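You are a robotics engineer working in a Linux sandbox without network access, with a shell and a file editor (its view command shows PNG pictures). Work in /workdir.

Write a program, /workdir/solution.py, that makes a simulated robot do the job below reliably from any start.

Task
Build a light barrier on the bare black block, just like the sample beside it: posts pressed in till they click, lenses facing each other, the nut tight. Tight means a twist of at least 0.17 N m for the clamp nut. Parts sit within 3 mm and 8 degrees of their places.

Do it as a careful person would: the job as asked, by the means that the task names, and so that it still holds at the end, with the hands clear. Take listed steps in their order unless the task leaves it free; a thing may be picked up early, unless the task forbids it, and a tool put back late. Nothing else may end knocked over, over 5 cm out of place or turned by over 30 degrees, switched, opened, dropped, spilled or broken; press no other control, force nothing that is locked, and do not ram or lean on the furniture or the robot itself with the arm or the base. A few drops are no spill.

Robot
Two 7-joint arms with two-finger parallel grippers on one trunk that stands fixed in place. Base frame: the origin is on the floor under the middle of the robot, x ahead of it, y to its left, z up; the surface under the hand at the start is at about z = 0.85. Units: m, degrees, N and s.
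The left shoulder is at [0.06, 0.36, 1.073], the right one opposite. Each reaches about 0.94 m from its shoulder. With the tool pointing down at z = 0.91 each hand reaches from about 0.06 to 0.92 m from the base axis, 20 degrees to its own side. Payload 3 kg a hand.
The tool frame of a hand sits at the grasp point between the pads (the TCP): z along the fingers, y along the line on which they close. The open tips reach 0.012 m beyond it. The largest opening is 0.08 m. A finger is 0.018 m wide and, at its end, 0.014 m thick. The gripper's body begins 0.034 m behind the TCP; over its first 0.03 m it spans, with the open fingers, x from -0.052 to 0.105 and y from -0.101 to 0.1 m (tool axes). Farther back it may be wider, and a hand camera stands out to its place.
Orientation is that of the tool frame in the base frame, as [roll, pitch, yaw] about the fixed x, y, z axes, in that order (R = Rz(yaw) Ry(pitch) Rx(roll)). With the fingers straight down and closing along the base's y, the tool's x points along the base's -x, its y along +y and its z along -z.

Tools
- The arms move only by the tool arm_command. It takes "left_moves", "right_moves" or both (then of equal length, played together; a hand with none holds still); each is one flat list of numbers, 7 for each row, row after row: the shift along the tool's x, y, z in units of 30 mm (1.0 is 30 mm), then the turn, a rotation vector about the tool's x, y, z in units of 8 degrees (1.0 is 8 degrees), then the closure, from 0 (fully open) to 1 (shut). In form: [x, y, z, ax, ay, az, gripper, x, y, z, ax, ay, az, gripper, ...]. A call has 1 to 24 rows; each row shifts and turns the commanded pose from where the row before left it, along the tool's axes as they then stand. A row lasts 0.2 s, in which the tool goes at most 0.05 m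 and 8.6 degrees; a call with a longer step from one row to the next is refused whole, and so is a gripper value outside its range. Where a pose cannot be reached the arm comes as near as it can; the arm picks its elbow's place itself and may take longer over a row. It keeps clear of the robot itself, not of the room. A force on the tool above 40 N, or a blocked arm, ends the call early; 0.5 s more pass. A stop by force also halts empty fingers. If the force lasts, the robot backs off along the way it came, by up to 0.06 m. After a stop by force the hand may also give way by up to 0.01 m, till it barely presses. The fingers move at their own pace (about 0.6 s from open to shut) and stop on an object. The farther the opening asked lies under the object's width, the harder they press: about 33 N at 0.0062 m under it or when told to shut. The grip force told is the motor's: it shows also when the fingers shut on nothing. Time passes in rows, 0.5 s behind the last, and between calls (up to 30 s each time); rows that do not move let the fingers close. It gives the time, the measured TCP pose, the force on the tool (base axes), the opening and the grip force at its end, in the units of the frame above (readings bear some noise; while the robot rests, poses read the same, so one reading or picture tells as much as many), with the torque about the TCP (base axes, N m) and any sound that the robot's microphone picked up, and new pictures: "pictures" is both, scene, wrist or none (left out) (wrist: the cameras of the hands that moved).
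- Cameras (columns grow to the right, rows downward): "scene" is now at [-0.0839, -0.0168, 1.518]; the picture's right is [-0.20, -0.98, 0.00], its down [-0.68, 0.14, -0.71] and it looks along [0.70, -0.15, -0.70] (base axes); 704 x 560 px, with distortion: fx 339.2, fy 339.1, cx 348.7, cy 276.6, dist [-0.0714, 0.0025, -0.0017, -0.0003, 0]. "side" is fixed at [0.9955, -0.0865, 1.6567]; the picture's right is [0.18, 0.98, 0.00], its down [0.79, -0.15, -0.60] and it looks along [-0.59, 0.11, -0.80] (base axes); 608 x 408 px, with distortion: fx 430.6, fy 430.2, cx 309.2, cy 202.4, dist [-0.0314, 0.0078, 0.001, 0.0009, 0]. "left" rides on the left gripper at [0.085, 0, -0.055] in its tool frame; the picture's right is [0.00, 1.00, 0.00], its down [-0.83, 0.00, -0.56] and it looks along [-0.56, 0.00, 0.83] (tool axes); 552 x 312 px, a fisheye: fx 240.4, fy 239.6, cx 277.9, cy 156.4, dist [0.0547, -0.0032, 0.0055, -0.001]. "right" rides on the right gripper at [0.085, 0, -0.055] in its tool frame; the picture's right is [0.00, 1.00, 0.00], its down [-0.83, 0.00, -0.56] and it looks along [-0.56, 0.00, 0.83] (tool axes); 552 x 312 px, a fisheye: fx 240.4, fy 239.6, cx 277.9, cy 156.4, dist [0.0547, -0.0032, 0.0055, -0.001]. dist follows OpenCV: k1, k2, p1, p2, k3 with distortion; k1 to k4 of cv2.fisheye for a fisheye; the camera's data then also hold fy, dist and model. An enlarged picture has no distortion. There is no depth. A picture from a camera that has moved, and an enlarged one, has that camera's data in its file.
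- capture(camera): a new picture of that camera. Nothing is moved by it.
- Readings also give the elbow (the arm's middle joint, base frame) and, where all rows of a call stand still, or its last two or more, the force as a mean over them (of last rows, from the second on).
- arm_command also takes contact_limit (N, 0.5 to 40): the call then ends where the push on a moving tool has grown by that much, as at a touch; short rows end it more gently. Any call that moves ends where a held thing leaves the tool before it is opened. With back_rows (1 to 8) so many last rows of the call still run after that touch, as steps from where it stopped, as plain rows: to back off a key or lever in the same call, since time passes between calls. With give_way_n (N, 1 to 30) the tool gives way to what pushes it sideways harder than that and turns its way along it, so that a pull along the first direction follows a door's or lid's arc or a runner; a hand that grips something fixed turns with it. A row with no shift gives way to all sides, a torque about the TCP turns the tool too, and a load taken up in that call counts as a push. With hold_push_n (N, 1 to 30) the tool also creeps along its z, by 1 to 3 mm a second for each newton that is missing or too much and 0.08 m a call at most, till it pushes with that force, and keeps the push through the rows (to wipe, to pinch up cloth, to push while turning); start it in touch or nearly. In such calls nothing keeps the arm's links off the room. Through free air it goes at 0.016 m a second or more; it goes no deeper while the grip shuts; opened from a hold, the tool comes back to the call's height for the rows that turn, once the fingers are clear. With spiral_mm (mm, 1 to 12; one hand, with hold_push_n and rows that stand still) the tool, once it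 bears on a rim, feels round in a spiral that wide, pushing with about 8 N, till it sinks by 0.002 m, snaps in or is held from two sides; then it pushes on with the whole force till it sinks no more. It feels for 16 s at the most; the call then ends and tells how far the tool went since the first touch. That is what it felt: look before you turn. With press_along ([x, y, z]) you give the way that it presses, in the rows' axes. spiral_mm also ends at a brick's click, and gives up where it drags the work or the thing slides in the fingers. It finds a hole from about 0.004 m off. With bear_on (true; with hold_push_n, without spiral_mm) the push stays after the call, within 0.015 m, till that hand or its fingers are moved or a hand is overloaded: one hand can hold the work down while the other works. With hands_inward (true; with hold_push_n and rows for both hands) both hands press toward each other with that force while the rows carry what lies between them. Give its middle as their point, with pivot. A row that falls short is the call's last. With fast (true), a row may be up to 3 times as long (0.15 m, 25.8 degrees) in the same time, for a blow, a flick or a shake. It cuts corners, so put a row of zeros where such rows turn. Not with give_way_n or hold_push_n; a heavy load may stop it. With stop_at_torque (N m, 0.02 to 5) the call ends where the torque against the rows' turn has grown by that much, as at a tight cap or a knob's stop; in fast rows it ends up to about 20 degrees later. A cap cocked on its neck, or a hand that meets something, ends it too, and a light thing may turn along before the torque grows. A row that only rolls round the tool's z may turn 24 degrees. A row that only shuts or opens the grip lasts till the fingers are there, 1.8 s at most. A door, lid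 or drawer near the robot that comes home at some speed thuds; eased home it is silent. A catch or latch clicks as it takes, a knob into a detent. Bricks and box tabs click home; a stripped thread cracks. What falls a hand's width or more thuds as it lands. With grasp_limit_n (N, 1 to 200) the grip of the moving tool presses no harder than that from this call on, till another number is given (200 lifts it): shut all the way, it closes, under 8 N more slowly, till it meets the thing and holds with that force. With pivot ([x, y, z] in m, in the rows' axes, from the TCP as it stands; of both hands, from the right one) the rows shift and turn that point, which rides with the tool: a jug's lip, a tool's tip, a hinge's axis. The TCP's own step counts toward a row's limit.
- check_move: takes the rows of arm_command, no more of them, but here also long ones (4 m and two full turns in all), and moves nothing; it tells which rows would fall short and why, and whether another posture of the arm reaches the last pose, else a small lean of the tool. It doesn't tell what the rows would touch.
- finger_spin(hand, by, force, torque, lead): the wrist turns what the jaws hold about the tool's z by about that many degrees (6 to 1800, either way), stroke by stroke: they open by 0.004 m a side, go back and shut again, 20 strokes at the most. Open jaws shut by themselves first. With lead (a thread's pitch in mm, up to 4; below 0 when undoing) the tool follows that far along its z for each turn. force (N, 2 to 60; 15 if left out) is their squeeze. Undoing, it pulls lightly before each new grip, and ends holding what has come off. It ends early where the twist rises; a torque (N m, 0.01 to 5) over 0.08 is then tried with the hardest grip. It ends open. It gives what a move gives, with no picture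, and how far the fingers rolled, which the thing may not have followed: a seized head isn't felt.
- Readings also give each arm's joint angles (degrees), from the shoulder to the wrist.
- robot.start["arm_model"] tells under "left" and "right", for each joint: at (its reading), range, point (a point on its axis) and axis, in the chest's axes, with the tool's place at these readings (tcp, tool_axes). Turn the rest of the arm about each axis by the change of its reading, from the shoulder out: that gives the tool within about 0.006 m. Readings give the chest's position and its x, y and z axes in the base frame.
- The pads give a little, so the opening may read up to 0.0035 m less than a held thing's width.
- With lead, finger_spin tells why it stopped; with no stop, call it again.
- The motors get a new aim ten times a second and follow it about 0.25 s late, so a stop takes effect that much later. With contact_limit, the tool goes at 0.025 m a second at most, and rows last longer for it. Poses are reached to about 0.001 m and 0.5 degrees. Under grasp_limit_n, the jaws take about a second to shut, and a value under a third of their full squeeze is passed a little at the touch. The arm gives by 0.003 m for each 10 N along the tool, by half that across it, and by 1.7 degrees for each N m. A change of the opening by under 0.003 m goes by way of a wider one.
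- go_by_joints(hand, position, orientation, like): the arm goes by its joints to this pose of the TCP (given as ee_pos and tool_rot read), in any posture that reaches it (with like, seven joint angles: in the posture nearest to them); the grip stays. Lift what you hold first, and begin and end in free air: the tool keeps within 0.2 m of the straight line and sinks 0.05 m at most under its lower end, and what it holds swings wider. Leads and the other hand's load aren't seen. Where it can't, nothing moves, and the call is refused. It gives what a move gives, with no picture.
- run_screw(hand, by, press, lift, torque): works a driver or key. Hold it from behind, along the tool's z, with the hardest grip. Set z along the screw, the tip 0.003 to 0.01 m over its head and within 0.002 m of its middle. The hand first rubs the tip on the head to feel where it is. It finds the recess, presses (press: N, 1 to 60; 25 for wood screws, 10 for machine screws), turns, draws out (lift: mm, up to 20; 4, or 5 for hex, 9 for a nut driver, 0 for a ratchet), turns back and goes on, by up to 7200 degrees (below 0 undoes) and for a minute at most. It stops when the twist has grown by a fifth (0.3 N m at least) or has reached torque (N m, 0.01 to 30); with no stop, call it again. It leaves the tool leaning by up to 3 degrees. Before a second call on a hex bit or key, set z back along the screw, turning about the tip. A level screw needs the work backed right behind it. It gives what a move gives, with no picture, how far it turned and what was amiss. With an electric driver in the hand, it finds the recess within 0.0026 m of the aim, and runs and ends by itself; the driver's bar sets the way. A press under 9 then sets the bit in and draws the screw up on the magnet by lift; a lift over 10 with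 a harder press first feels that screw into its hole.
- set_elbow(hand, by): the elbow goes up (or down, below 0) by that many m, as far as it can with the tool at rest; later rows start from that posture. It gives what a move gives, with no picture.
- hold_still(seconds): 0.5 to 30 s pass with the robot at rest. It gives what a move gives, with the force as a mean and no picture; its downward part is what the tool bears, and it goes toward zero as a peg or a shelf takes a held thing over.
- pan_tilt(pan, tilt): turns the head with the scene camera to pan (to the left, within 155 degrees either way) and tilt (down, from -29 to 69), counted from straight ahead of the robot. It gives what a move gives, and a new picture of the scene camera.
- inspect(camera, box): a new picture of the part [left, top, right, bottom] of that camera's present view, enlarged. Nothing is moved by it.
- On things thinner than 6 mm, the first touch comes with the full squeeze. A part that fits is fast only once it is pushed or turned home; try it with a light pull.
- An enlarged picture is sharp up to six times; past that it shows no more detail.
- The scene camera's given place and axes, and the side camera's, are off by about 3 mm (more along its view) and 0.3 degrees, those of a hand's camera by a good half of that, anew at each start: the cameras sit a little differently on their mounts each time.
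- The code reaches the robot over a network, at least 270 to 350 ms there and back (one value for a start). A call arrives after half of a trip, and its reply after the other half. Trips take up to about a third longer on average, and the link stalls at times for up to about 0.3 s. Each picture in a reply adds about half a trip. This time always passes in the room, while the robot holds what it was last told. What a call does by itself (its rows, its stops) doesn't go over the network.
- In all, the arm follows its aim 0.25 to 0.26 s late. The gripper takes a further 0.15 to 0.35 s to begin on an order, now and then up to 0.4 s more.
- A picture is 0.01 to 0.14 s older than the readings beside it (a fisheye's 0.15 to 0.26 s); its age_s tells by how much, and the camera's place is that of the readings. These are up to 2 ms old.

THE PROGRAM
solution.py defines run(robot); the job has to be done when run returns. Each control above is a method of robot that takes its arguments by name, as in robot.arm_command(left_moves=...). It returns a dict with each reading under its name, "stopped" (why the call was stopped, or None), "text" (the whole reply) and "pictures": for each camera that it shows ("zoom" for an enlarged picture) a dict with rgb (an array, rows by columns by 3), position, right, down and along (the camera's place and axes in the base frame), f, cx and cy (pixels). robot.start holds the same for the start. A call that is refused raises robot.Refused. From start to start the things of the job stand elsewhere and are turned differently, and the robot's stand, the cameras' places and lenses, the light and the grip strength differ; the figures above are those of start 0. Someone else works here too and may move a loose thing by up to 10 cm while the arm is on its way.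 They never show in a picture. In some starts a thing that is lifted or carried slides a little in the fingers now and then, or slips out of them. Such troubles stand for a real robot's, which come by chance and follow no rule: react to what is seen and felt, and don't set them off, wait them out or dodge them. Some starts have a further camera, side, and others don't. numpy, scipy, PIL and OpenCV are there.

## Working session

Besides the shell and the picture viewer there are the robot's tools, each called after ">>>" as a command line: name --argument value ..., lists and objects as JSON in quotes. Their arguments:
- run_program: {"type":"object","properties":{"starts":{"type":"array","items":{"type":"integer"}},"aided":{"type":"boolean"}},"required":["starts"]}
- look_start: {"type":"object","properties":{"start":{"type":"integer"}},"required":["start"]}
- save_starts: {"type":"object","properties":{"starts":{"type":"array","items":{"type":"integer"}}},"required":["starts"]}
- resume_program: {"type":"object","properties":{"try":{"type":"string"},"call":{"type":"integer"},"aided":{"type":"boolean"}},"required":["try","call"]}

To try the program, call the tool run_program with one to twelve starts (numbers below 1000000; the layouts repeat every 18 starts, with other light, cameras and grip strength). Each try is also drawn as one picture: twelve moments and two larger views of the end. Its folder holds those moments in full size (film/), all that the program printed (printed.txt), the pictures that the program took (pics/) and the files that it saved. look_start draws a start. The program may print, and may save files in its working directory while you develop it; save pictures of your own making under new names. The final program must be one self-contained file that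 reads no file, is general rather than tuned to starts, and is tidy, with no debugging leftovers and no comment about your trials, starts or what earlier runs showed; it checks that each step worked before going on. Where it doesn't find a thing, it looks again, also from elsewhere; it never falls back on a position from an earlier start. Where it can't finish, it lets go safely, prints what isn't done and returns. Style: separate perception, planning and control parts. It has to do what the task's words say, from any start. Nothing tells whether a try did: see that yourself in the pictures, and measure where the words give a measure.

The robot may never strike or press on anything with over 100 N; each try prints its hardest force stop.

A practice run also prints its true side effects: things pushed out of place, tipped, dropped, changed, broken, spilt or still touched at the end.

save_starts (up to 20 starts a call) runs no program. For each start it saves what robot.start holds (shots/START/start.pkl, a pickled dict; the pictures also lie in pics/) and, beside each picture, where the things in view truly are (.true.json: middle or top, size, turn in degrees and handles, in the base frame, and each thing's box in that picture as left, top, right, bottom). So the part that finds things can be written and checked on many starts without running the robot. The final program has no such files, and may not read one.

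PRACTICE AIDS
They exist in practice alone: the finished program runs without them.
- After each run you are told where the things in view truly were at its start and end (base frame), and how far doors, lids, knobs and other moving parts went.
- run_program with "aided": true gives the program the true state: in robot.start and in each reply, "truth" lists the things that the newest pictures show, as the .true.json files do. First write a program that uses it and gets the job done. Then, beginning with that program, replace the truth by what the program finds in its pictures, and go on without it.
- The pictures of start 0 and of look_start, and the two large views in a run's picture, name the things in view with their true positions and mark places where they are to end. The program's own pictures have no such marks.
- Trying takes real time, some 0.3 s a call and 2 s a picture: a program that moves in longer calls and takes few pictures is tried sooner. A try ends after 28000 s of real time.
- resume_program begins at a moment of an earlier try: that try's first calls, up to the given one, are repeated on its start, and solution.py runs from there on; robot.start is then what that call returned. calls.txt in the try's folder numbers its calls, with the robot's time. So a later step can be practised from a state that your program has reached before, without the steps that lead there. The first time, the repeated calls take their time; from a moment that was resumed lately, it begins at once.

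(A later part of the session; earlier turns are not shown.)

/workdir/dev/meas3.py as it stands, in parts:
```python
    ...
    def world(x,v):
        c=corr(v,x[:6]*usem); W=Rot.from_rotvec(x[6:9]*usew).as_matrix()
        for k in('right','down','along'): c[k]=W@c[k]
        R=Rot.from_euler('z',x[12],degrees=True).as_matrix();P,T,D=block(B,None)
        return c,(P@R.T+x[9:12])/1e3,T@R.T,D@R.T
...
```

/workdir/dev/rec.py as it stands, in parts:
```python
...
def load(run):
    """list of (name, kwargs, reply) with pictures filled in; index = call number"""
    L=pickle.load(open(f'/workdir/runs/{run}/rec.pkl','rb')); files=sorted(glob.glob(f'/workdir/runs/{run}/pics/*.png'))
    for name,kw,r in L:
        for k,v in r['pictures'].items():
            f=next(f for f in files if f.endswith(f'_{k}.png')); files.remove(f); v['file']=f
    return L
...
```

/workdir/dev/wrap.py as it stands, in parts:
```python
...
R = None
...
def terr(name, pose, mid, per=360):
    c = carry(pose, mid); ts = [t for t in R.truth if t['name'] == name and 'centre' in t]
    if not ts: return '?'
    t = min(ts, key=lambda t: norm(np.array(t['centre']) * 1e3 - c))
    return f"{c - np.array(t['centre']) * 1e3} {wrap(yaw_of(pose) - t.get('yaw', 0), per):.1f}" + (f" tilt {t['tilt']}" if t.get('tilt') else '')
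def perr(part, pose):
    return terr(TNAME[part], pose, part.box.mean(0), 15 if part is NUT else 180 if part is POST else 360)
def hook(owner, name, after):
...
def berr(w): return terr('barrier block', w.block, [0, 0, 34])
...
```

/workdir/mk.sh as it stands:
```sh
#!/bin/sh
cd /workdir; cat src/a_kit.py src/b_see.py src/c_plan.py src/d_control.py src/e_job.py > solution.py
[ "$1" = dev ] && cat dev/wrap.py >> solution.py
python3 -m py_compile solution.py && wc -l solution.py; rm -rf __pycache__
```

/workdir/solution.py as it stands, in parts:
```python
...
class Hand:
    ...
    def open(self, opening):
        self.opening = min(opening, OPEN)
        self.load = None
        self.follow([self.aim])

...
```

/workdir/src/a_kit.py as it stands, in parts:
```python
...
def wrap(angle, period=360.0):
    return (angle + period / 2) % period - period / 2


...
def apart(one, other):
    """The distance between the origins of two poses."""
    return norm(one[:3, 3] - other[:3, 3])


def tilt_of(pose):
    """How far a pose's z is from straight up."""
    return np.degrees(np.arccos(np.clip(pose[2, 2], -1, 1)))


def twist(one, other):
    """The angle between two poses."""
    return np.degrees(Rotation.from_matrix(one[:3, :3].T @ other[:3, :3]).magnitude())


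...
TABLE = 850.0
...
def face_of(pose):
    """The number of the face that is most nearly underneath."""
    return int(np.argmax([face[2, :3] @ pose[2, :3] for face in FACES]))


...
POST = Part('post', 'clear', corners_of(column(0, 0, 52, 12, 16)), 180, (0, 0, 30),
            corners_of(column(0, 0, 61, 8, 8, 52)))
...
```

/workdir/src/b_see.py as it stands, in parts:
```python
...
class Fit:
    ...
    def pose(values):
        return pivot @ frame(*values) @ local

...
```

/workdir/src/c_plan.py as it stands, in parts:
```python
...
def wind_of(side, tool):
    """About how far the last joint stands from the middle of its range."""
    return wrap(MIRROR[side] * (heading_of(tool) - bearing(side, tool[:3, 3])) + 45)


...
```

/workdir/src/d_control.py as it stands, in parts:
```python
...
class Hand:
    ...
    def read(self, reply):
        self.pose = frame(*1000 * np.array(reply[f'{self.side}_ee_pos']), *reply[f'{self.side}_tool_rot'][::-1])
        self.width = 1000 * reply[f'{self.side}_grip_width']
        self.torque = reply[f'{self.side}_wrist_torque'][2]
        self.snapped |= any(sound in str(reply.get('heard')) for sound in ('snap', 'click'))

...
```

```bash
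cd /workdir && cat src/e_job.py
```

```text
# ======================================================================================
# The job
# ======================================================================================

ATTEMPTS = 10
TIGHT = 0.24                # N m: what the task asks for, with room for the noise of the reading


class Scout:
    """Moves the cameras about, and keeps the world up to date with what they see."""

    def __init__(self, robot, hands):
        self.robot, self.hands = robot, hands
        self.world = World()
        self.scene = Camera(robot, 'scene')
        self.fixed_cameras = [self.scene] + [Camera(robot, name) for name in robot.start['pictures'] if name == 'side']
        self.calibrated = []
        self.busy = None

    def park(self, hand):
        if apart(hand.aim, parking_pose(hand.side)) > 10:
            hand.travel(parking_pose(hand.side), self.world.obstacles())

    def call(self, side):
        """Makes way for a hand and returns it."""
        for hand in self.hands.values():
            if hand.side != side:
                self.park(hand)
        self.busy = side
        return self.hands[side]

    def side_costs(self):
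        """What it costs to use each hand: changing hands takes time."""
        return {side: int(side != self.busy) for side in self.calibrated or self.hands}

    def hand_for(self, point):
        costs = self.side_costs()
        return self.call(min(costs, key=lambda side: costs[side] + max(norm(point - SHOULDERS[side]) - 700, 0) / 30))

    def look(self, hand, point, radius, but=None):
        """A picture from where the hand is. The part at the pose `but` does not count as being in the way."""
        picture = hand.look(point, radius)
        picture.hidden = picture.cover(hand.bodies() + self.world.opaque_parts(but), 3)
        return picture

    def view(self, hand, point, heading, height, radius, but=None):
        """A picture of a point from above, looking as nearly along `heading` as the arm can."""
        obstacles = self.world.obstacles()
        hand.travel(plan_look(hand.side, point, heading, height, obstacles), obstacles)
        return self.look(hand, point, radius, but)

    def fresh_view(self, point, earlier, height, radius, but=None):
        """A picture of a point from another side than the `earlier` ones."""
        hand = self.hand_for(point)
        return self.view(hand, point, fresh_heading(hand.side, hand.aim, point, earlier[-3:]), height, radius, but)

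    # ---- The whole table ----

    def clear_view(self):
        for hand in self.hands.values():
            self.park(hand)
        self.scene.full_view = self.robot.pan_tilt(pan=0, tilt=49)['pictures']['scene']

    def overviews(self):
        """Pictures of the table, each from a new place or of a new piece of it."""
        self.clear_view()
        for camera in self.fixed_cameras:
            for area in [WORK_AREA] + quarters(WORK_AREA):
                yield camera.overview(area)
        pictures = []
        for area in 3 * quarters(WORK_AREA if self.world.block is None else around(self.world.block[:3, 3], 260)):
            pictures.append(self.fresh_view(np.append(np.mean(area, 1), TABLE), pictures[len(pictures) % 4::4], 220, 220))
            yield pictures[-1]

    def survey(self, parts, ruled_out=NOWHERE):
        """Looks over the table till the block, the sample, the holder and these parts are all found."""
        world = self.world
        ruled_out = np.concatenate([ruled_out, world.clutter[world.clutter[:, 2] > TABLE + 120]])
        for picture in self.overviews():
            self.find_bases(picture)
            for part in parts if world.block is not None else ():
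                if part not in world.loose:
                    sighting = find_part(picture, part, world.block[:3, 3], KIT_REACH, world.rivals(part), ruled_out)
                    world.loose.update({part: sighting.pose} if sighting else {})
            if len(world.bases()) == 3 and all(part in world.loose for part in parts):
                return
        raise Trouble('some of the kit is nowhere to be seen')

    def find_bases(self, picture):
        world = self.world

        def found(pose, score):
            return pose if score > 0.5 else None

        if world.sample is None:
            world.sample = found(*search_sample(picture, WORK_AREA))
        if world.sample is not None and world.block is None:
            world.block = found(*search_block(picture, WORK_AREA, world.mounted, [world.sample]))
        if world.block is not None and world.holder is None:
            world.holder = found(*search_holder(picture, WORK_AREA, [world.sample, world.block]))

    def take_stock(self):
        """Finds the kit and the bare table, and calibrates the hands' cameras on the block."""
        world = self.world
        world.block = world.sample = world.holder = None
        world.loose.clear()
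        self.clear_view()
        overview = self.scene.overview(WORK_AREA)
        world.clutter = find_controller(overview)
        self.survey(COLOURED_PARTS)
        known = world.opaque_parts() + [carry(pose, corners_of(body)) for pose, body, *_ in world.bases()]
        world.clutter = np.concatenate([world.clutter, find_cables(overview, known)])
        world.bare_table = find_bare_table(overview, [carry(pose, part.hull) for part, pose in world.loose.items()])
        from_afar = fit_block([overview], world.block).pose
        self.calibrated = [side for side in ('right', 'left') if self.calibrate(self.call(side))]
        if not self.calibrated:
            raise Trouble('the block does not show clearly')
        if apart(from_afar, world.block) < 25:
            world.shift_rough_places((world.block - from_afar)[:3, 3])
            self.scene.shift += (world.block - from_afar)[:3, 3]

    # ---- The block, the sample and the holder ----

    def block_views(self, hand, reach):
        """Yields (picture, fit) for views from several sides in which the block shows clearly."""
        world = self.world
        for wind, height in ((-85, 95), (5, 75), (95, 115), (45, 100), (-45, 120), (-125, 85)):
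            middle = carry(world.block, (0, 0, 35))
            try:
                picture = self.view(hand, middle, heading_at(hand.side, middle, wind), height + reach - 40, reach + 50)
            except NoView:
                continue
            fit = locate_block(picture, around(middle, reach), world.mounted, [world.sample])
            if fit.share > 0.4 and fit.matched > 35:
                world.block = fit.pose
                yield picture, fit

    def calibrate(self, hand):
        """Finds how the hand's camera sits, from three views of the block. Returns whether that worked."""
        views = list(itertools.islice(self.block_views(hand, 40), 3))
        if len(views) < 3:
            return False
        pictures = [picture for picture, _ in views]
        mount = fit_camera_mount(pictures, [fit.pose for _, fit in views])
        if mount.share < 0.4:
            return False
        hand.camera.correction = hand.camera.correction @ mount.pose
        for picture in pictures:
            picture.camera = picture.camera @ mount.pose
        self.world.block = fit_block(pictures, self.world.block).pose
        return True

    def examine_block(self, hand):
        """Measures the block from where the hand is, or searches for it if it is not where it was."""
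        world = self.world
        middle = carry(world.block, (0, 0, 35))
        sight = (hand.pose @ CAMERA_MOUNT)[:3, 3] - middle
        if sight[2] < 0.45 * norm(sight):   # too flat a view to go by
            return
        fit = fit_block([self.look(hand, middle, 80)], world.block, (3, 2, 1.2, 0.7))
        if fit.share < 0.35:
            if next(self.block_views(hand, 120), None) is None:
                raise Trouble('the block is not where it was')
        elif fit.matched >= 25:
            world.block = fit.pose

    def examine_sample(self):
        """Reads from the sample what is to be built."""
        world = self.world
        middle = carry(world.sample, (0, 0, 70))
        for turn in (90, 40, 140, 0, 180):
            picture = self.view(self.hand_for(middle), middle, yaw_of(world.sample) + turn, 90, 100)
            picture.hidden[:] = 0
            reading = read_sample(picture, search_sample(picture, around(middle, 30))[0])
            if reading:
                world.sample, world.design = reading
                return
        raise Trouble('the sample does not show clearly')

    def examine_holder(self):
        world = self.world
        pictures = []
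        for attempt in range(6):
            middle = carry(world.holder, (0, 0, 10))
            pictures.append(self.fresh_view(middle, pictures, 110, 80))
            rough, score = search_holder(pictures[-1], around(middle, 30))
            fit = fit_holder(pictures[-1], nearest(world.holder, (rough, rough @ frame(yaw=180))))
            if score > 0.45 and fit.share > 0.35:
                world.holder = fit.pose
                return
            if attempt % 2:
                self.seek_holder()
        raise Trouble('the post holder does not show clearly')

    def seek_holder(self):
        world = self.world
        for picture in self.overviews():
            pose, score = search_holder(picture, around(world.holder[:3, 3], 150), [world.sample, world.block])
            if score > 0.5:
                world.holder = nearest(world.holder, (pose, pose @ frame(yaw=180)))
                return

    # ---- The loose parts ----

    def sources_of(self, part):
        """The exact poses at which such a part can be had."""
        world = self.world
        if part is not POST:
            return [self.examine_part(part)]
        if POST in world.loose:
            return [self.examine_post()]
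        self.examine_holder()
        return [world.holder @ seat for seat in world.stocked]

    def examine_part(self, part):
        """Measures a coloured part from several sides, till it is clear how it lies."""
        world = self.world
        pictures, sightings, ruled_out, misses = [], [], NOWHERE, 0
        for _ in range(12):
            if part not in world.loose:
                self.survey([part], ruled_out)
            middle = part.middle(world.loose[part])
            height, radius = (75, 60) if sightings else (115, 100)
            pictures.append(self.fresh_view(middle, pictures, height, radius, world.loose[part]))
            sighting = find_part(pictures[-1], part, middle, radius, world.rivals(part), NOWHERE)
            misses = 0 if sighting else misses + 1
            if sighting:
                sightings = sightings[-2:] + [sighting]
                fit = locate_part(sightings, part) if len(sightings) > 1 else None
                agreed = fit is not None and fit.share > (0.6 if len(sightings) == 2 else 0.45)
                pose = orient_part([seen.picture for seen in sightings], part, fit.pose) if agreed else None
                world.loose[part] = pose if pose is not None else fit.pose if agreed else sighting.pose
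                self.note_neighbours(pictures[-1], part, middle)
                if pose is not None:
                    return pose
            elif misses == 2:
                del world.loose[part]
                sightings, ruled_out, misses = [], np.vstack([ruled_out, middle]), 0
        raise Trouble(f'the {part.name} does not show clearly')

    def note_neighbours(self, picture, part, near):
        """Brings the poses of the other coloured parts in a picture up to date."""
        world = self.world
        picture = copy.copy(picture)
        picture.hidden = np.zeros_like(picture.hidden)
        for other in [other for other in world.loose if other not in (part, POST)]:
            sighting = find_part(picture, other, near, 130, world.rivals(other), NOWHERE)
            fit = sighting and fit_part([picture], other, sighting.pose)
            if fit and fit.share > 0.7:
                world.loose[other] = fit.pose

    def examine_post(self):
        """Finds a post that is out of the holder, first where it should be and then round about."""
        world = self.world
        guess = np.append(POST.middle(world.loose[POST])[:2], TABLE + 20)
        for near in [guess, guess, *ring(*guess, 130, 5)]:
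            try:
                pose, score = self.seek_post(near, 115, 100, 110)
                if score > 0.7 * POST_SHOWS:
                    pose, score = self.seek_post(POST.middle(pose), 85, 60, 20)
            except NoView:
                continue
            if score > POST_SHOWS:
                world.loose[POST] = POST.settled(pose)
                return world.loose[POST]
        raise Trouble('a post is nowhere to be seen')

    def seek_post(self, near, height, radius, reach):
        """The best pose for a post in three views of a place, and how clearly it shows."""
        world = self.world
        solids = [carry(pose, corners_of(box)) for pose, _, fittings, _ in world.bases() for box in fittings]
        solids += [carry(pose, part.hull) for part, pose in world.placed(but=world.loose[POST])]
        solids.append(carry(world.sample, corners_of(BLOCK)))
        edges = np.concatenate([carry(pose, edges_of(body)) for pose, body, *_ in world.bases()])
        pictures = []
        for _ in range(3):
            picture = self.fresh_view(near, pictures, height, radius)
            scale = picture.scale(near)
            picture.hidden |= picture.cover(solids, 3 + scale) | picture.trace(edges, 6 + 2.5 * scale)
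            pictures.append(picture)
        return locate_post(pictures, near, reach)

    def recheck(self, hand, part, source):
        """The pose of a part that the hand is about to take, if it has not been moved."""
        world = self.world
        if part not in world.loose:
            fit = fit_holder(self.look(hand, carry(world.holder, (0, 0, 10)), 60), world.holder)
            if fit.share < 0.3 or apart(fit.pose, world.holder) > 4:
                raise Trouble('the post holder is not where it was')
            source, world.holder = fit.pose @ inv(world.holder) @ source, fit.pose
        elif part is not POST:
            fit = fit_part([hand.look(part.middle(source), 45)], part, source)
            if fit.share < 0.35 or apart(fit.pose, source) > 4:
                raise Trouble(f'the {part.name} is not where it was')
            source = world.loose[part] = fit.pose
        return source

    def examine_load(self, hand):
        """Notes it if a coloured part has slid or swung in the fingers."""
        part, held = hand.load
        if part is not POST:
            believed = hand.pose @ held
            picture = hand.look(part.middle(believed), 0.5 * norm(np.ptp(part.hull, axis=0)) + 12)
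            fit = fit_held(picture, part, hand.pose, believed)
            if fit.share > 0.5 and (norm(part.middle(fit.pose) - part.middle(believed)) > 1.1
                                    or twist(fit.pose, believed) > 2):
                hand.load = part, inv(hand.pose) @ fit.pose

    def height_above(self, hand, part, seat):
        """How far above a seat on the block a coloured part stands, or infinite if it does not show there."""
        pose = self.world.block @ seat
        picture = self.look(hand, part.middle(pose), 45, pose)
        fit = fit_part([picture], part, pose, SCREWING)
        return fit.values[2] if fit.share > 0.4 else np.inf


class Builder:
    """Takes the parts to the block, one after the other."""

    def __init__(self, robot):
        self.hands = {side: Hand(robot, side) for side in SHOULDERS}
        self.scout = Scout(robot, self.hands)
        self.world = self.scout.world
        self.tight = False

    def build(self):
        self.persist(self.scout.take_stock)
        self.persist(self.scout.examine_sample)
        self.persist(self.scout.examine_holder)
        for part, seat in self.world.design:
            self.persist(self.mount, part, seat)
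            if part is NUT:
                self.persist(self.run_nut_down)
        self.persist(self.tighten_nut)

    def persist(self, step, *arguments):
        for attempts_left in reversed(range(ATTEMPTS)):
            try:
                self.free_hands()
                return step(*arguments)
            except Trouble as trouble:
                if not attempts_left:
                    raise
                print(f'Trying again: {trouble}.')

    def free_hands(self):
        """Lays down what a hand still holds, and notes where a part has fallen."""
        for hand in self.hands.values():
            if hand.load:
                spot = plan_put_down(hand.side, hand.aim, hand.load, hand.width, self.world)
                self.set_down(hand, hand.load[0].resting(hand.pose @ hand.load[1]) if spot is None else spot)
            if hand.lost:
                part, pose = hand.lost
                self.world.loose[part], hand.lost = part.resting(pose), None
            if hand.opening == 0:
                hand.release()

    def finish(self):
        """Lets go of everything, takes the hands away and returns what is not done."""
        for step in (self.free_hands, self.free_hands, *[self.scout.clear_view] * 2):
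            with contextlib.suppress(Trouble):
                step()
        missing = [part.name for part, seat in self.world.design
                   if not any(seat is done for _, done in self.world.mounted)]
        return [f'the {name} is not in its place' for name in missing] + ['the nut is not tight'] * (not self.tight)

    # ---- Taking a part to its seat ----

    def mount(self, part, seat):
        world, scout = self.world, self.scout
        rest = raised(seat, THREAD_LENGTH * (part is NUT))
        for _ in range(5):
            sources = scout.sources_of(part)
            if part is not POST and sits_in(part, inv(world.block) @ sources[0], rest, 1.5):
                world.take(part, sources[0])
                break
            transfer = plan_step(part, sources, world.block @ rest, world, scout.side_costs())
            hand = scout.call(transfer.side)
            self.pick(hand, part, transfer)
            if transfer.final:
                self.insert(hand, part, transfer)
                break
            self.lift(hand)
            self.set_down(hand, transfer.target)
        else:
            raise Trouble(f'the {part.name} cannot be held in a way that suits its seat')
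        world.mounted.append((part, seat))

    def pick(self, hand, part, transfer):
        world, grasp, source = self.world, transfer.grasp, transfer.source
        tool, place = source @ grasp.in_part, transfer.target @ grasp.in_part
        world.mishaps.append(tool)      # till the part is in the fingers
        hand.opening = min(grasp.width + FINGER_ROOM, OPEN)
        tips = TABLE + headroom(tool, hand_boxes(hand.opening)[:4])
        hand.travel(backed_off(tool, carry(source, part.hull)[:, 2].max() + 15 - tips), world.obstacles())
        if not hand.can_reach([tool, raised(tool, 50), raised(place, 50), place]):
            raise Trouble(f'the {hand.side} arm cannot take the {part.name} that way')
        source = self.scout.recheck(hand, part, source)
        if not hand.feel_to(backed_off(source @ grasp.in_part, 2)):
            raise Trouble(f'the fingers met something on their way to the {part.name}')
        source = self.scout.recheck(hand, part, source)
        hand.settle(source @ grasp.in_part, 0.5)
        hand.shut()
        least = grasp.width if grasp.square else np.ptp(part.corners, axis=0).min()
        if not least - 3 < hand.width < grasp.width + 2:
            raise Trouble(f'the fingers did not close on the {part.name}')
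        x, _, z = carry(inv(hand.pose), (source @ grasp.in_part)[:3, 3])
        hand.load = part, frame(x, 0, z) @ inv(grasp.in_part)
        world.take(part, source)
        world.mishaps.pop()

    def lift(self, hand):
        """Lifts the part in the hand clear. If it is caught, it stays where it is."""
        part, held = hand.load
        if not hand.feel_to(raised(hand.aim, 25)):
            self.world.loose[part] = hand.pose @ held
            hand.release()
            raise Trouble(f'the {part.name} is caught')

    def set_down(self, hand, spot):
        part, held = hand.load
        hand.travel(raised(spot, 15) @ inv(held), self.world.obstacles())
        self.scout.examine_load(hand)
        if awkwardness(hand.side, spot @ inv(hand.load[1]), hand.width, self.world.obstacles(), 0) < np.inf:
            held = hand.load[1]
        hand.feel_to(raised(spot, -2) @ inv(held))
        self.world.loose[part] = part.resting(spot)
        hand.release()
        hand.withdraw()

    def insert(self, hand, part, transfer):
        """Puts the part in the hand into its seat, lets go and checks that it sits there."""
        world = self.world
        seat, source = inv(world.block) @ transfer.target, inv(world.block) @ transfer.source
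        engaged = sits_in(part, source, seat, ENTRY[part] - 1)
        hand.snapped = False
        for spiral in (2, 2, 4, 6):
            if not engaged:
                self.lift(hand)
                self.approach(hand, part, seat, transfer.target @ transfer.grasp.in_part)
            if self.press_home(hand, part, seat, spiral):
                break
            engaged = False
        else:
            self.lift(hand)
            raise Trouble(f'the {part.name} does not go into its seat')
        hand.release()
        if part is not POST:
            world.loose[part] = world.block @ seat
        hand.withdraw()
        if part is not POST:
            if abs(self.scout.height_above(hand, part, seat)) > 2.5:
                raise Trouble(f'the {part.name} is not seen in its seat')
            del world.loose[part]

    def approach(self, hand, part, seat, planned):
        """Brings the part in the hand to just above the place where it begins to engage."""
        world = self.world

        def above(height):
            return raised(world.block @ seat, height) @ inv(hand.load[1])

        hand.travel(above(ENTRY[part] + 18), world.obstacles())
        self.scout.examine_block(hand)
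        self.scout.examine_load(hand)
        if ((apart(above(0), planned) > 6 or twist(above(0), planned) > 4)
                and awkwardness(hand.side, above(0), hand.width - 2, world.obstacles(), 0) == np.inf):
            raise Trouble(f'the {part.name} has to be taken hold of anew')
        if apart(hand.aim, above(ENTRY[part] + 18)) > 10:
            hand.travel(above(ENTRY[part] + 18), world.obstacles())
        height = ENTRY[part] + 2.5
        if not hand.feel_to(above(height)):
            height += hand.pose[2, 3] - above(height)[2, 3] + 2.5
        self.scout.examine_load(hand)
        hand.settle(above(height), 0.4)

    def press_home(self, hand, part, seat, spiral):
        """Presses the part in the hand down. Returns whether it is home; a post tells that by its click."""
        def height():
            return (inv(self.world.block @ seat) @ hand.pose @ hand.load[1])[2, 3]

        if not (part is POST and hand.snapped):
            hand.press(6, spiral)
        if part is POST:
            if not hand.snapped and height() < ENTRY[POST]:
                hand.press(20)
            return hand.snapped
        self.scout.examine_load(hand)
        return abs(height()) < 2

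    # ---- Turning the nut ----

    def reach_nut(self, stroke):
        """Brings open fingers round the nut. Returns the hand and the pose at which its strokes begin."""
        world = self.world
        side, start = plan_nut_grip(stroke, world, self.scout.side_costs())
        hand = self.scout.call(side)
        hand.opening = NUT_WIDTH + 10
        hand.travel(raised(start, 35), world.obstacles())
        before = world.block
        self.scout.examine_block(hand)
        start = frame(*((world.block - before) @ NUT_SEAT)[:3, 3]) @ start
        if apart(hand.aim, raised(start, 35)) > 5 or not hand.feel_to(start):
            raise Trouble('the fingers did not get round the nut')
        return hand, start

    @staticmethod
    def grip_nut(hand, start, force):
        """Turns back to the beginning of a stroke and takes hold of the nut."""
        turned = (heading_of(start) - heading_of(hand.aim) + 30) % 360 - 30
        if turned > 1:
            hand.roll(-turned, 24)
        hand.settle(start, 0.5)
        hand.shut(force)
        if abs(hand.width - NUT_WIDTH) > 3:
            raise Trouble('the fingers did not close on the nut')

    def run_nut_down(self):
        """Spins the nut down its thread with a light grip, till it meets the strap."""
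        hand, start = self.reach_nut(240)
        for stroke in range(14):
            self.grip_nut(hand, start, 8)
            free = hand.roll(240, 20, stop_at_torque=0.08)
            hand.release(10)
            if (not free or stroke > 8) and abs(self.scout.height_above(hand, NUT, NUT_SEAT)) < 1:
                hand.withdraw()
                return
        raise Trouble('the nut does not go down')

    def tighten_nut(self):
        """Turns the nut on in small steps, till the wrist feels it bear the torque asked for."""
        hand, start = self.reach_nut(39)
        idle = hand.steady_torque()
        for _ in range(12):
            self.grip_nut(hand, start, 200)
            for _ in range(13):
                hand.roll(3, 3)
                if abs(hand.torque - idle) > TIGHT:
                    break
            self.tight = abs(hand.steady_torque() - idle) > TIGHT - 0.03
            hand.release(10)
            if self.tight:
                hand.withdraw()
                return
        raise Trouble('the nut does not get tight')


def run(robot):
    builder = Builder(robot)
    try:
        builder.build()
    except (Trouble, robot.Refused) as trouble:
        print(f'Giving up: {trouble}.')
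    undone = builder.finish()
    print(f'Not done: {"; ".join(undone)}.' if undone else 'The light barrier is built.')
```

```bash
cd /workdir && cat dev/wrap.py && echo ------- && cat dev/ev.py && echo ------- && cat dev/rec.py && echo ------ && cat dev/off.py && echo ------ && cat dev/t_plan.py && echo ----- && cat dev/ex7.py
```

```text
# ---------------- dev only ----------------
import pickle, time, traceback
np.set_printoptions(precision=1, suppress=True, linewidth=200)
LOG, TEXT, REPLAY = [], [], False
TNAME = {AMPLIFIER: 'fibre amplifier', STRAP: 'clamp strap', NUT: 'clamp nut', SENDER: 'sender head', RECEIVER: 'receiver head', POST: 'acrylic post'}
class Rec:
    def __init__(s, robot):
        s._r = robot; s.start = robot.start; s.Refused = robot.Refused; s.truth = []; s.t = 0
        s._keep('start', {}, robot.start)
    def _keep(s, name, kw, r):
        s.t = r.get('t', s.t)
        if r.get('pictures'): s.truth = r.get('truth') or []
        if REPLAY: return
        c = dict(r); c['pictures'] = {}
        for k, v in (r.get('pictures') or {}).items():
            v = dict(v); v['sum'] = int(v.pop('rgb').sum()); c['pictures'][k] = v
        LOG.append((name, kw, c))
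    def __getattr__(s, name):
        f = getattr(s._r, name)
        def g(**kw):
            r = f(**kw); s._keep(name, kw, r); s.n += 1
            extra = [l[:110] for l in r['text'].split('\n') if 'heard' in l]
            if name != 'inspect' and (r.get('stopped') or extra):
                o = {k: v for k, v in kw.items() if 'moves' not in k and k != 'press_along'}
                say('   ', o, (r.get('stopped') or '')[:150], extra)
            return r
        return g
    n = 0
R = None
def say(*a): TEXT.append(f'{R.t:6.1f} #{R.n} ' + ' '.join(map(str, a)))
def terr(name, pose, mid, per=360):
    c = carry(pose, mid); ts = [t for t in R.truth if t['name'] == name and 'centre' in t]
    if not ts: return '?'
    t = min(ts, key=lambda t: norm(np.array(t['centre']) * 1e3 - c))
    return f"{c - np.array(t['centre']) * 1e3} {wrap(yaw_of(pose) - t.get('yaw', 0), per):.1f}" + (f" tilt {t['tilt']}" if t.get('tilt') else '')
def perr(part, pose):
    return terr(TNAME[part], pose, part.box.mean(0), 15 if part is NUT else 180 if part is POST else 360)
def hook(owner, name, after):
    get = (lambda: owner[name]) if isinstance(owner, dict) else (lambda: getattr(owner, name))
    try: f = get()
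    except (KeyError, AttributeError): return
    def g(*a, **k):
        try: r = f(*a, **k)
        except Trouble as e:
            if not getattr(e, 'said', 0): say('TROUBLE', name, e); e.said = 1
            raise
        m = after(r, *a, **k)
        if m: say(name, m)
        return r
    owner.__setitem__(name, g) if isinstance(owner, dict) else setattr(owner, name, g)
G = globals()
def berr(w): return terr('barrier block', w.block, [0, 0, 34])
def lean_of(T): return np.degrees(np.arcsin(np.clip(T[:3, 2] @ frame(yaw=heading_of(T))[:3, 0], -1, 1)))
hook(G, 'fit_camera_mount', lambda r, *a, **k: f'{np.round(r.values[:6] * [1, 1, 1, 10, 10, 10], 1)} {r.share:.2f}')
hook(G, 'fit_block', lambda r, *a, **k: f"{r.values} {r.share:.2f} n{r.matched} err {terr('barrier block', r.pose, [0, 0, 34])}")
hook(G, 'fit_holder', lambda r, *a, **k: f"{r.share:.2f} n{r.matched} err {terr('post holder', r.pose, [0, 0, 10], 180)}")
hook(G, 'fit_part', lambda r, p, part, *a, **k: f'{part.colour} {r.values} {r.share:.2f} err {perr(part, r.pose)}')
hook(G, 'lens_evidence', lambda r, *a, **k: str(r))
hook(G, 'plan_step', lambda r, part, src, seat, *a, **k: r and f'{part.name} {r.side} cost {r.cost:.1f} lean {lean_of(r.grasp.in_part):.0f} turn {heading_of(r.grasp.in_part):.0f} at {r.grasp.in_part[:3, 3]} {"RELAY" if apart(r.target, seat) > 10 else ""}')
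hook(Scout, 'survey', lambda r, s, *a: ' '.join(f'{p.colour}{P[:2, 3]}' for p, P in s.world.loose.items()))
hook(Scout, 'take_stock', lambda r, s: f'shift {s.scene.shift} bare {len(s.world.bare_table)}')
hook(Scout, 'examine_sample', lambda r, s: terr('sample barrier', s.world.sample, [0, 0, 50]))
for n in ('examine_part', 'examine_holder', 'examine_block', 'calibrate', 'view'): hook(Scout, n, lambda *a, **k: None)
hook(Builder, 'check_load', lambda r, s, h, *a, **k: h.load and f'w{h.width:.1f} ' + (f'{r.values} {r.share:.2f} ' if r else '') + f'true-off {perr(h.load[0], h.pose @ h.load[1])}')
for n in ('pick', 'insert', 'set_down', 'tighten', 'mount'): hook(Builder, n, lambda *a, **k: 'done')
hook(Hand, 'press', lambda r, h, *a, **k: f'{a} snap {r} z {(h.pose @ h.load[1])[2, 3] - TABLE if h.load else 0:.1f} F {h.force}')
hook(Hand, 'settle', lambda r, h, g, *a, **k: (apart(g, h.pose) > 1 or twist(g, h.pose) > 0.8) and f'left {h.pose[:3, 3] - g[:3, 3]} {twist(g, h.pose):.1f}')
hook(Hand, 'roll', lambda r, h, a, st, **k: k and f'{a:.0f} {r} wind {wind_of(h.side, h.pose):.0f} w{h.width:.1f} F {h.force} nut {[(t["centre"][2], t["yaw"]) for t in R.truth if t["name"] == "clamp nut"]}')
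_run = run
_print = print
def print(*a): say('PRINT', *a); _print(*a)
def run(robot):
    global R
    R = Rec(robot)
    try: _run(R)
    except Exception:
        say(traceback.format_exc()); _print(traceback.format_exc()[-600:])
    _print('t', R.t, 'calls', R.n)
    if not REPLAY:
        pickle.dump(LOG, open('rec.pkl', 'wb')); open('log.txt', 'w').write('\n'.join(TEXT) + '\n')
-------
import sys,re,glob,numpy as np
for f in sum((sorted(glob.glob(f'runs/{a}*/log.txt'),key=lambda p:int(re.search(r'start(\d+)',p)[1])) for a in sys.argv[1:]),[]):
    out=[]; part=''; last=0
    for l in open(f):
        m=re.match(r'\s*([\d.]+) #(\d+) (.*)',l)
        if not m: continue
        n,l=m[2],m[3]
        if l.startswith('plan_step'):
            w=l.split(); i=w.index('cost'); part=w[i-2][:3] if w[i-2]!='head' else w[1][:3]; last=0
            out.append(f'|{part}{w[i-1][0].upper()}'+(f' l{w[i+3]}' if w[i+3] not in('0','-0') else '')+(' rel' if 'RELAY' in l else ''))
        elif l.startswith('check_load') and 'true-off [' in l:
            v=np.array(l.split('true-off [')[1].split(']')[0].split(),float); t=int((re.search(r'tilt (\d+)',l) or [0,0])[1])
            if abs(np.linalg.norm(v)+t/2-last)>1.8: out.append(f'#{n} off({np.hypot(*v[:2]):.1f},{v[2]:.1f},t{t})'); last=np.linalg.norm(v)+t/2
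        elif 'left the tool' in l: out.append(f'#{n} DROP')
        elif l.startswith('TROUBLE'): out.append(f'#{n} <{l[8:70]}>')
        elif l.startswith('press'): out.append('p'+('S' if 'True' in l else '')+re.search(r'z ([-\d.]+)',l)[1])
        elif 'Traceback' in l: out.append('CRASH')
        elif l.startswith('PRINT') and 'again' not in l: out.append(l[6:60])
    print(f.split('/')[1],' '.join(out))
-------
import sys,pickle,glob,json,cv2,numpy as np
def load(run):
    """list of (name, kwargs, reply) with pictures filled in; index = call number"""
    L=pickle.load(open(f'/workdir/runs/{run}/rec.pkl','rb')); files=sorted(glob.glob(f'/workdir/runs/{run}/pics/*.png'))
    for name,kw,r in L:
        for k,v in r['pictures'].items():
            f=next(f for f in files if f.endswith(f'_{k}.png')); files.remove(f); v['file']=f
    return L
def fill(r):
    for v in r['pictures'].values():
        if 'rgb' not in v: v['rgb']=cv2.imread(v['file'])[...,::-1].copy()
    return r
if __name__=='__main__':
    L=load(sys.argv[1])
    if sys.argv[2]=='pic':
        from mont import mont
        mont([next(iter(L[int(i)][2]['pictures'].values()))['file'] for i in sys.argv[4:]],'/workdir/pics/a.png',int(sys.argv[3]),1600)
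    else:
        for i in range(int(sys.argv[2]),min(int(sys.argv[3])+1,len(L))):
            n,kw,r=L[i]; s=next((k[:-6] for k in kw if k.endswith('_moves')),None)
            if s: print(i,len(kw[s+'_moves'])//7,{k:v for k,v in kw.items() if 'moves' not in k},r['t'],r[s+'_ee_pos'],r[s+'_tool_rot'],r[s+'_ft_force'],r[s+'_grip_width'],r[s+'_joint angles'],[l[:260] for l in r['text'].split('\n') if not l.startswith(('t:','left_','right_','chest','head pan'))])
            else: print(i,n,kw)
------
import sys,time,glob,re,pickle; sys.path.insert(0,'/workdir/dev')
from rec import load,fill
exec(''.join(open(f'/workdir/src/{n}.py').read() for n in __import__('os').environ.get('SRC','a_kit b_see c_plan d_control e_job').split()))
np.set_printoptions(precision=2,suppress=True,linewidth=200)
TNAME = {AMPLIFIER: 'fibre amplifier', STRAP: 'clamp strap', NUT: 'clamp nut', SENDER: 'sender head', RECEIVER: 'receiver head', POST: 'acrylic post'}
def tool_at(L,i,side):
    while f'{side}_ee_pos' not in L[i][2]: i-=1
    r=L[i][2]; return frame(*1000*np.array(r[f'{side}_ee_pos']),*r[f'{side}_tool_rot'][::-1]), 1000*r[f'{side}_grip_width']
def shift_of(L,side):
    return (tool_at(L,0,side)[0]@CAMERA_MOUNT-Camera.given_pose(L[0][2]['pictures'][side]))[:3,3]
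def pic(L,i,corr=np.eye(4),white=None):
    side=L[i][1]['camera']; d=fill(L[i][2])['pictures']['zoom']
    sh=shift_of(L,side) if side in SHOULDERS else np.zeros(3)
    return Picture(d,frame(*sh)@Camera.given_pose(d)@corr,table_colour(d['rgb']) if white is None else white)
def truth(L,i,name):
    return [t for t in L[i][2].get('truth') or [] if t['name']==name and 'centre' in t]
def tpose(t): return frame(t['centre'][0]*1e3,t['centre'][1]*1e3,850,t['yaw'])
if 'SHOULDERS' not in globals(): SHOULDERS={'left':0,'right':0}; CAMERA_MOUNT=frame(85, 0, -55, yaw=90, roll=-34.235)
------
import os; os.environ.setdefault('SRC','a_kit b_see c_plan')
from off import *
def truth0(s):
    import json
    T={}
    for f in glob.glob(f'/workdir/shots/{s%18}/pics/*.true.json')+glob.glob(f'/workdir/shots/{s%18}/*.true.json'):
        j=json.load(open(f)); 
        for t in (j if isinstance(j,list) else j.get('things',j.get('truth'))): T.setdefault(t['name'],t)
    return T
def tp(T,n):
    t=T[n]; return frame(t['centre'][0]*1e3,t['centre'][1]*1e3,850,t['yaw'])@frame(x={'fibre amplifier':4.5,'sender head':-3.5,'receiver head':-3.5}.get(n,0))
def world0(s,rng=None):
    T=truth0(s)
    if 'post holder' not in T: T['post holder']=dict(centre=[.778,-.079],yaw=-45)
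    w=World(tp(T,'barrier block'),tp(T,'sample barrier'),tp(T,'post holder'))
    w.design=list(CLAMP)+[(POST,x) for x in POST_SEATS]+list(zip((SENDER,RECEIVER),HEAD_SEATS))
    w.loose={q:tp(T,TNAME[q]) for q in COLOURED_PARTS}
    c=np.array(T['seat cable plug']['centre'][:2])*1e3; n=np.array([1,1])/2**.5
    g=grid(range(200,950,12),range(-350,350,12),[850]); d=(c-g[:,:2])@n
    hull=cv2.convexHull(np.float32([P[:2,3] for P in [w.block,w.sample,w.holder,*w.loose.values()]]))
    w.bare_table=np.array([p for p,dd in zip(g,d) if 170<dd<345 and cv2.pointPolygonTest(hull,(float(p[0]),float(p[1])),True)>-25])
    w.c=c
    if os.path.exists(f'/tmp/table{s%18}.pkl'): w.clutter,w.bare_table=pickle.load(open(f'/tmp/table{s%18}.pkl','rb'))
    else: w.bare_table=g[(d>170)&(d<345)&((c-g[:,:2])@[n[0],-n[1]]<130)]
    return w
def desc(part,p):
    G=p.grasp; T=p.target@G.in_part
    return f"{part.name[-3:] if 'clamp' in part.name else part.name[:3]} {p.side[0].upper()}{p.cost:.0f}"+(f' l{G.lean}' if G.lean else '')+('' if G.square else ' K' if G.skew else ' X')+('' if p.final else ' REL')+(f' t{180-tilt_of(T):.0f}' if abs(180-tilt_of(T)-abs(G.lean))>1 else '')
def land(part,P):
    flat=part.levelled(P)
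    if twist(flat,P)<1: return flat
    best=None
    for f in FACES:   # nearest face by the 90-degree rule
        pass
    return flat
def sim(w,drop=None):
    side='left'; out=[]; t0=time.time()
    for i,(part,seat) in enumerate(w.design):
        if drop and drop[0]==i:
            if part is POST: del w.stocked[0]
            w.loose.pop(part,None); drop[1](w,part,seat)
        for k in range(5):
            if drop and drop[0]!=i: p=None; break
            costs={k:0 if k==side else 1 for k in SHOULDERS}
            srcs=[w.loose[part]] if part in w.loose else [w.holder@x for x in w.stocked]
            try: p=plan_step(part,srcs,raised(w.block@seat,6*(part is NUT)),w,costs)
            except Trouble: out.append(part.name[:3]+' NONE'); p=None; break
            side=p.side; out.append(desc(part,p)); w.take(part,p.source)
            if p.final: break
            w.loose[part]=land(part,p.target)
            if not G_moved(p): pass
        else: out.append('LOOP')
        if p is None: w.take(part,w.holder@w.stocked[0] if part is POST and w.stocked else np.eye(4)) if part in w.loose or part is POST else 0
        w.loose.pop(part,None)
        w.mounted.append((part,seat))
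        if not drop and (part is NUT or i==6):
            try: sd,st=plan_nut_grip(240 if part is NUT else 39,w,costs); out.append(f'T{sd[0].upper()}{wind_of(sd,st):.0f}')
            except Trouble: out.append('T NONE')
    return out,time.time()-t0
def G_moved(p): return True
if __name__=='__main__':
    if len(sys.argv)==1:
        for s in range(18):
            out,t=sim(world0(s)); print(s,' | '.join(out),'%.1fs'%t,flush=True)
    else:
        for s in range(int(sys.argv[1]),int(sys.argv[2])):
            rng=np.random.default_rng(s); w=world0(s); i=[0,1,2,3,4,5,6,3,4][s%9]; info=[]
            def drop(w,part,seat):
                O=w.obstacles(); face=rng.choice({POST:[0,1,2,3,4,1,3],STRAP:[0,1],NUT:[0,3,5,5],AMPLIFIER:[0,1,2,5,4]}.get(part,[0,1,2,4,5]))
                while True:
                    P=part.laid(FACES[face],w.block[:2,3]+rng.uniform(-130,130,2),rng.uniform(0,360)); on=np.all(np.abs(carry(inv(w.block),part.middle(P))[:2])<[60,35])
                    if on: P=raised(P,28.3)
                    Q=O[O[:,2]>879] if on else O
                    if (w.c-P[:2,3])@np.array([1,1])/2**.5<375 and gaps(Q,P,part.box[None]).min()>1.5 and (on or np.any(np.abs(carry(inv(w.block),part.middle(P))[:2])>[65,40])): break
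                w.loose[part]=P; info.append(f'f{face} gap{gaps(Q,P,part.box[None]).min():.0f}'+' ON'*bool(on))
            out,t=sim(w,(i,drop)); print(s,*info,' | '.join(out),'%.0fs'%t,flush=True)
-----


def _run(robot):
    b = Builder(robot); w = b.world; sc = b.scout
    rng = np.random.default_rng(int(abs(robot.start['left_ee_pos'][0]) * 1e4))
    sc.take_stock()
    for part, seat in [w.design[i] for i in (3, 4, 5, 6, 0, 2)]:
        try:
            if part is POST: sources = [w.holder @ s for s in w.stocked]
            else: sources = [sc.examine_part(part)]
            t = plan_step(part, sources, w.block @ seat, w, sc.side_costs())
            if t is None: continue
            h = sc.ready(t.side); b.pick(h, part, t)
            goal = raised(t.target, 27) @ inv(h.load[1])
            poses = along(h.side, plan_route(h.side, h.aim, goal, w.obstacles(), h.width, h.load), 25, 8)[1:-1]
            k = max(int(rng.uniform(0.35, 0.8) * len(poses)), 1); cut = poses[:k + 4]
            h.follow(cut[:max(k - 6, 0)]); rows = []
            for i, pose in enumerate(cut[max(k - 6, 0):]):
                step = inv(h.aim) @ pose; h.aim = pose
                rows += [*step[:3, 3] / 30, *Rotation.from_matrix(step[:3, :3]).as_rotvec(degrees=True) / 8, 1 if i < min(k, 6) else 1 - (h.width + 12) / 80]
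            h.read(robot.arm_command(**{h.side + '_moves': [float(v) for v in rows]})); h.load = None; h.opening = 60
            h.rise(40); h.look(h.pose[:3, 3] * [1, 1, 0] + [0, 0, TABLE], 300)
            ts = [x for x in R.truth if x['name'] == TNAME[part]]
            known = [(P @ frame(z=30))[:3, 3] for q, P in w.placed() if q is POST] + DROPPED
            if part is POST: ts = [x for x in ts if min(norm(np.array(x['centre']) * 1e3 - p) for p in known) > 8]
            if not ts: say('LOST', part.name); continue
            c = np.array(ts[0]['centre']) * 1e3
            if part is POST: DROPPED.append(c)
            say('FELL', part.name, ts[0]['centre'], ts[0]['yaw'], ts[0].get('tilt'), 'from', cut[k - 1][:3, 3])
            for wind, height in ((-60, 130), (30, 85), (110, 85)):
                try:
                    sc.view(h, c + [*rng.uniform(-15, 15, 2), 0], heading_at(h.side, c, wind), height, 100 if height > 100 else 60)
                    say('VIEW', part.name, h.side, list(c))
                except Trouble: pass
            CAL[h.side] = (h.camera.shift, h.camera.correction, np.median(h.camera.whites, 0))
        except Trouble as e:
            for h in b.hands.values():
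                if h.pose[2, 3] < TABLE + 120: h.open(h.width + 12); h.rise(40)
    for h in b.hands.values(): sc.park(h)
    sc.scene.overview(around(w.block, 170)); say('SCENE')
    pickle.dump((CAL, w.block, w.sample, w.holder), open('cal.pkl', 'wb'))
CAL, DROPPED = {}, []
```

View /workdir/start0/pics/000_scene.png

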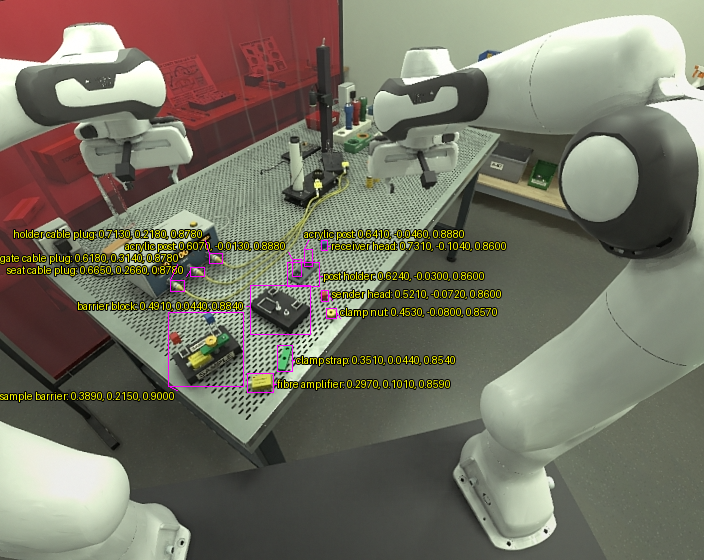

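```bash
cd /workdir && cp -r src old/src_019 && python3 - <<'E'
s=open('dev/wrap.py').read()
a=s.index("hook(G, 'fit_camera_mount'"); b=s.index("_run = run")
new='''QUIET = [0]
def quiet(owner, name):
    f = owner[name] if isinstance(owner, dict) else getattr(owner, name)
    def g(*a, **k):
        QUIET[0] += 1
        try: return f(*a, **k)
        finally: QUIET[0] -= 1
    owner.__setitem__(name, g) if isinstance(owner, dict) else setattr(owner, name, g)
for n in ('locate_part', 'locate_block', 'read_sample'): quiet(G, n)
quiet(Scout, 'note_neighbours')
hook(G, 'fit_camera_mount', lambda r, *a, **k: f'{np.round(r.values[:6] * [1, 1, 1, 10, 10, 10], 1)} {r.share:.2f}')
for n in ('fit_block', 'locate_block'):
    hook(G, n, lambda r, *a, **k: not QUIET[0] and f"{r.values} {r.share:.2f} n{r.matched} err {terr('barrier block', r.pose, [0, 0, 34])}")
hook(G, 'fit_holder', lambda r, *a, **k: f"{r.share:.2f} n{r.matched} err {terr('post holder', r.pose, [0, 0, 10], 180)}")
hook(G, 'fit_part', lambda r, p, part, *a, **k: not QUIET[0] and f'{part.colour} {r.values} {r.share:.2f} err {perr(part, r.pose)}')
hook(G, 'fit_held', lambda r, p, part, *a, **k: f'{part.colour} {r.values} {r.share:.2f} err {perr(part, r.pose)}')
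hook(G, 'locate_part', lambda r, s, part: f'{part.colour} n{len(s)} {r.share:.2f} tilt {tilt_of(r.pose):.0f}')
hook(G, 'locate_post', lambda r, p, near, reach, *a: f'near {near} reach {reach} score {r[1]:.0f} tilt {tilt_of(r[0]):.0f} err {perr(POST, r[0])}')
hook(G, 'plan_step', lambda r, part, src, seat, *a, **k: r and f'{part.name} {r.side} cost {r.cost:.1f} lean {r.grasp.lean:.0f} tilt {180 - tilt_of(r.target @ r.grasp.in_part):.0f} at {r.grasp.in_part[:3, 3]} {"" if r.final else "RELAY"}')
hook(Scout, 'survey', lambda r, s, *a: ' '.join(f'{p.colour}{P[:2, 3]}' for p, P in s.world.loose.items()))
hook(Scout, 'take_stock', lambda r, s: f'shift {s.scene.shift} bare {len(s.world.bare_table)} block {berr(s.world)} {s.calibrated}')
hook(Scout, 'examine_sample', lambda r, s: terr('sample barrier', s.world.sample, [0, 0, 50]) + str([p.colour for p, _ in s.world.design]))
hook(Scout, 'examine_part', lambda r, s, part: f'{part.colour} face {face_of(r)} tilt {tilt_of(r):.0f} err {perr(part, r)}')
hook(Scout, 'examine_post', lambda r, s: f'face {face_of(r)} tilt {tilt_of(r):.0f} err {perr(POST, r)}')
hook(Scout, 'height_above', lambda r, s, h, part, seat: f'{part.colour} {r:.1f} err {perr(part, s.world.block @ seat)}')
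hook(Scout, 'examine_load', lambda r, s, h, *a, **k: h.load and f'w{h.width:.1f} true-off {perr(h.load[0], h.pose @ h.load[1])}')
for n in ('examine_holder', 'examine_block', 'calibrate', 'view', 'recheck'): hook(Scout, n, lambda *a, **k: None)
for n in ('pick', 'insert', 'set_down', 'tighten_nut', 'run_nut_down', 'mount'): hook(Builder, n, lambda *a, **k: 'done')
hook(Hand, 'can_reach', lambda r, *a, **k: not r and 'NO')
hook(Hand, 'press', lambda r, h, *a, **k: f'{a} snap {h.snapped} z {(h.pose @ h.load[1])[2, 3] - TABLE if h.load else 0:.1f}')
hook(Hand, 'settle', lambda r, h, g, *a, **k: (apart(g, h.pose) > 1 or twist(g, h.pose) > 0.8) and f'left {h.pose[:3, 3] - g[:3, 3]} {twist(g, h.pose):.1f}')
hook(Hand, 'roll', lambda r, h, a, st, **k: (k or a == 3) and f'{a:.0f} {r} wind {wind_of(h.side, h.pose):.0f} w{h.width:.1f} T {h.torque} nut {[(t["centre"][2], t["yaw"]) for t in R.truth if t["name"] == "clamp nut"]}')
hook(Hand, 'steady_torque', lambda r, h, *a: f'{r:.3f}')
'''
s=s[:a]+new+s[b:]
open('dev/wrap.py','w').write(s)
s=open('dev/ev.py').read()
s=s.replace("'check_load'","'examine_load'").replace("""+(' rel' if""","""+(f' t{w[i+5]}' if abs(int(w[i+3]))!=int(w[i+5]) else '')+(' rel' if""")
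s=s.replace("        elif 'Traceback' in l","        elif l.startswith('steady_torque'): out.append('T'+l[14:].strip())\n        elif l.startswith('SIMDROP'): out.append(f'#{n} SIM')\n        elif 'Traceback' in l")
open('dev/ev.py','w').write(s)
E
./mk.sh dev; cat dev/t_cal.py
```

```text
2184 solution.py
from off import *
for run,idx in (('016_start1',(7,9,11)),('016_start4',(7,9,11)),('017_start14',(7,9,11))):
    L=load(run); T=tpose(truth(L,11,'barrier block')[0])
    for i in idx:
        p=pic(L,i); r,s=search_block(p,around(T,40)); f=fit_block([p],r); g=fit_block([p],T)
        print(run,i,(r-T)[:2,3],yaw_of(r)-yaw_of(T),round(s,2),(f.pose-T)[:2,3],round(f.share,2),g.values,round(g.share,2),[t['centre'] for t in truth(L,i,'barrier block')])
```

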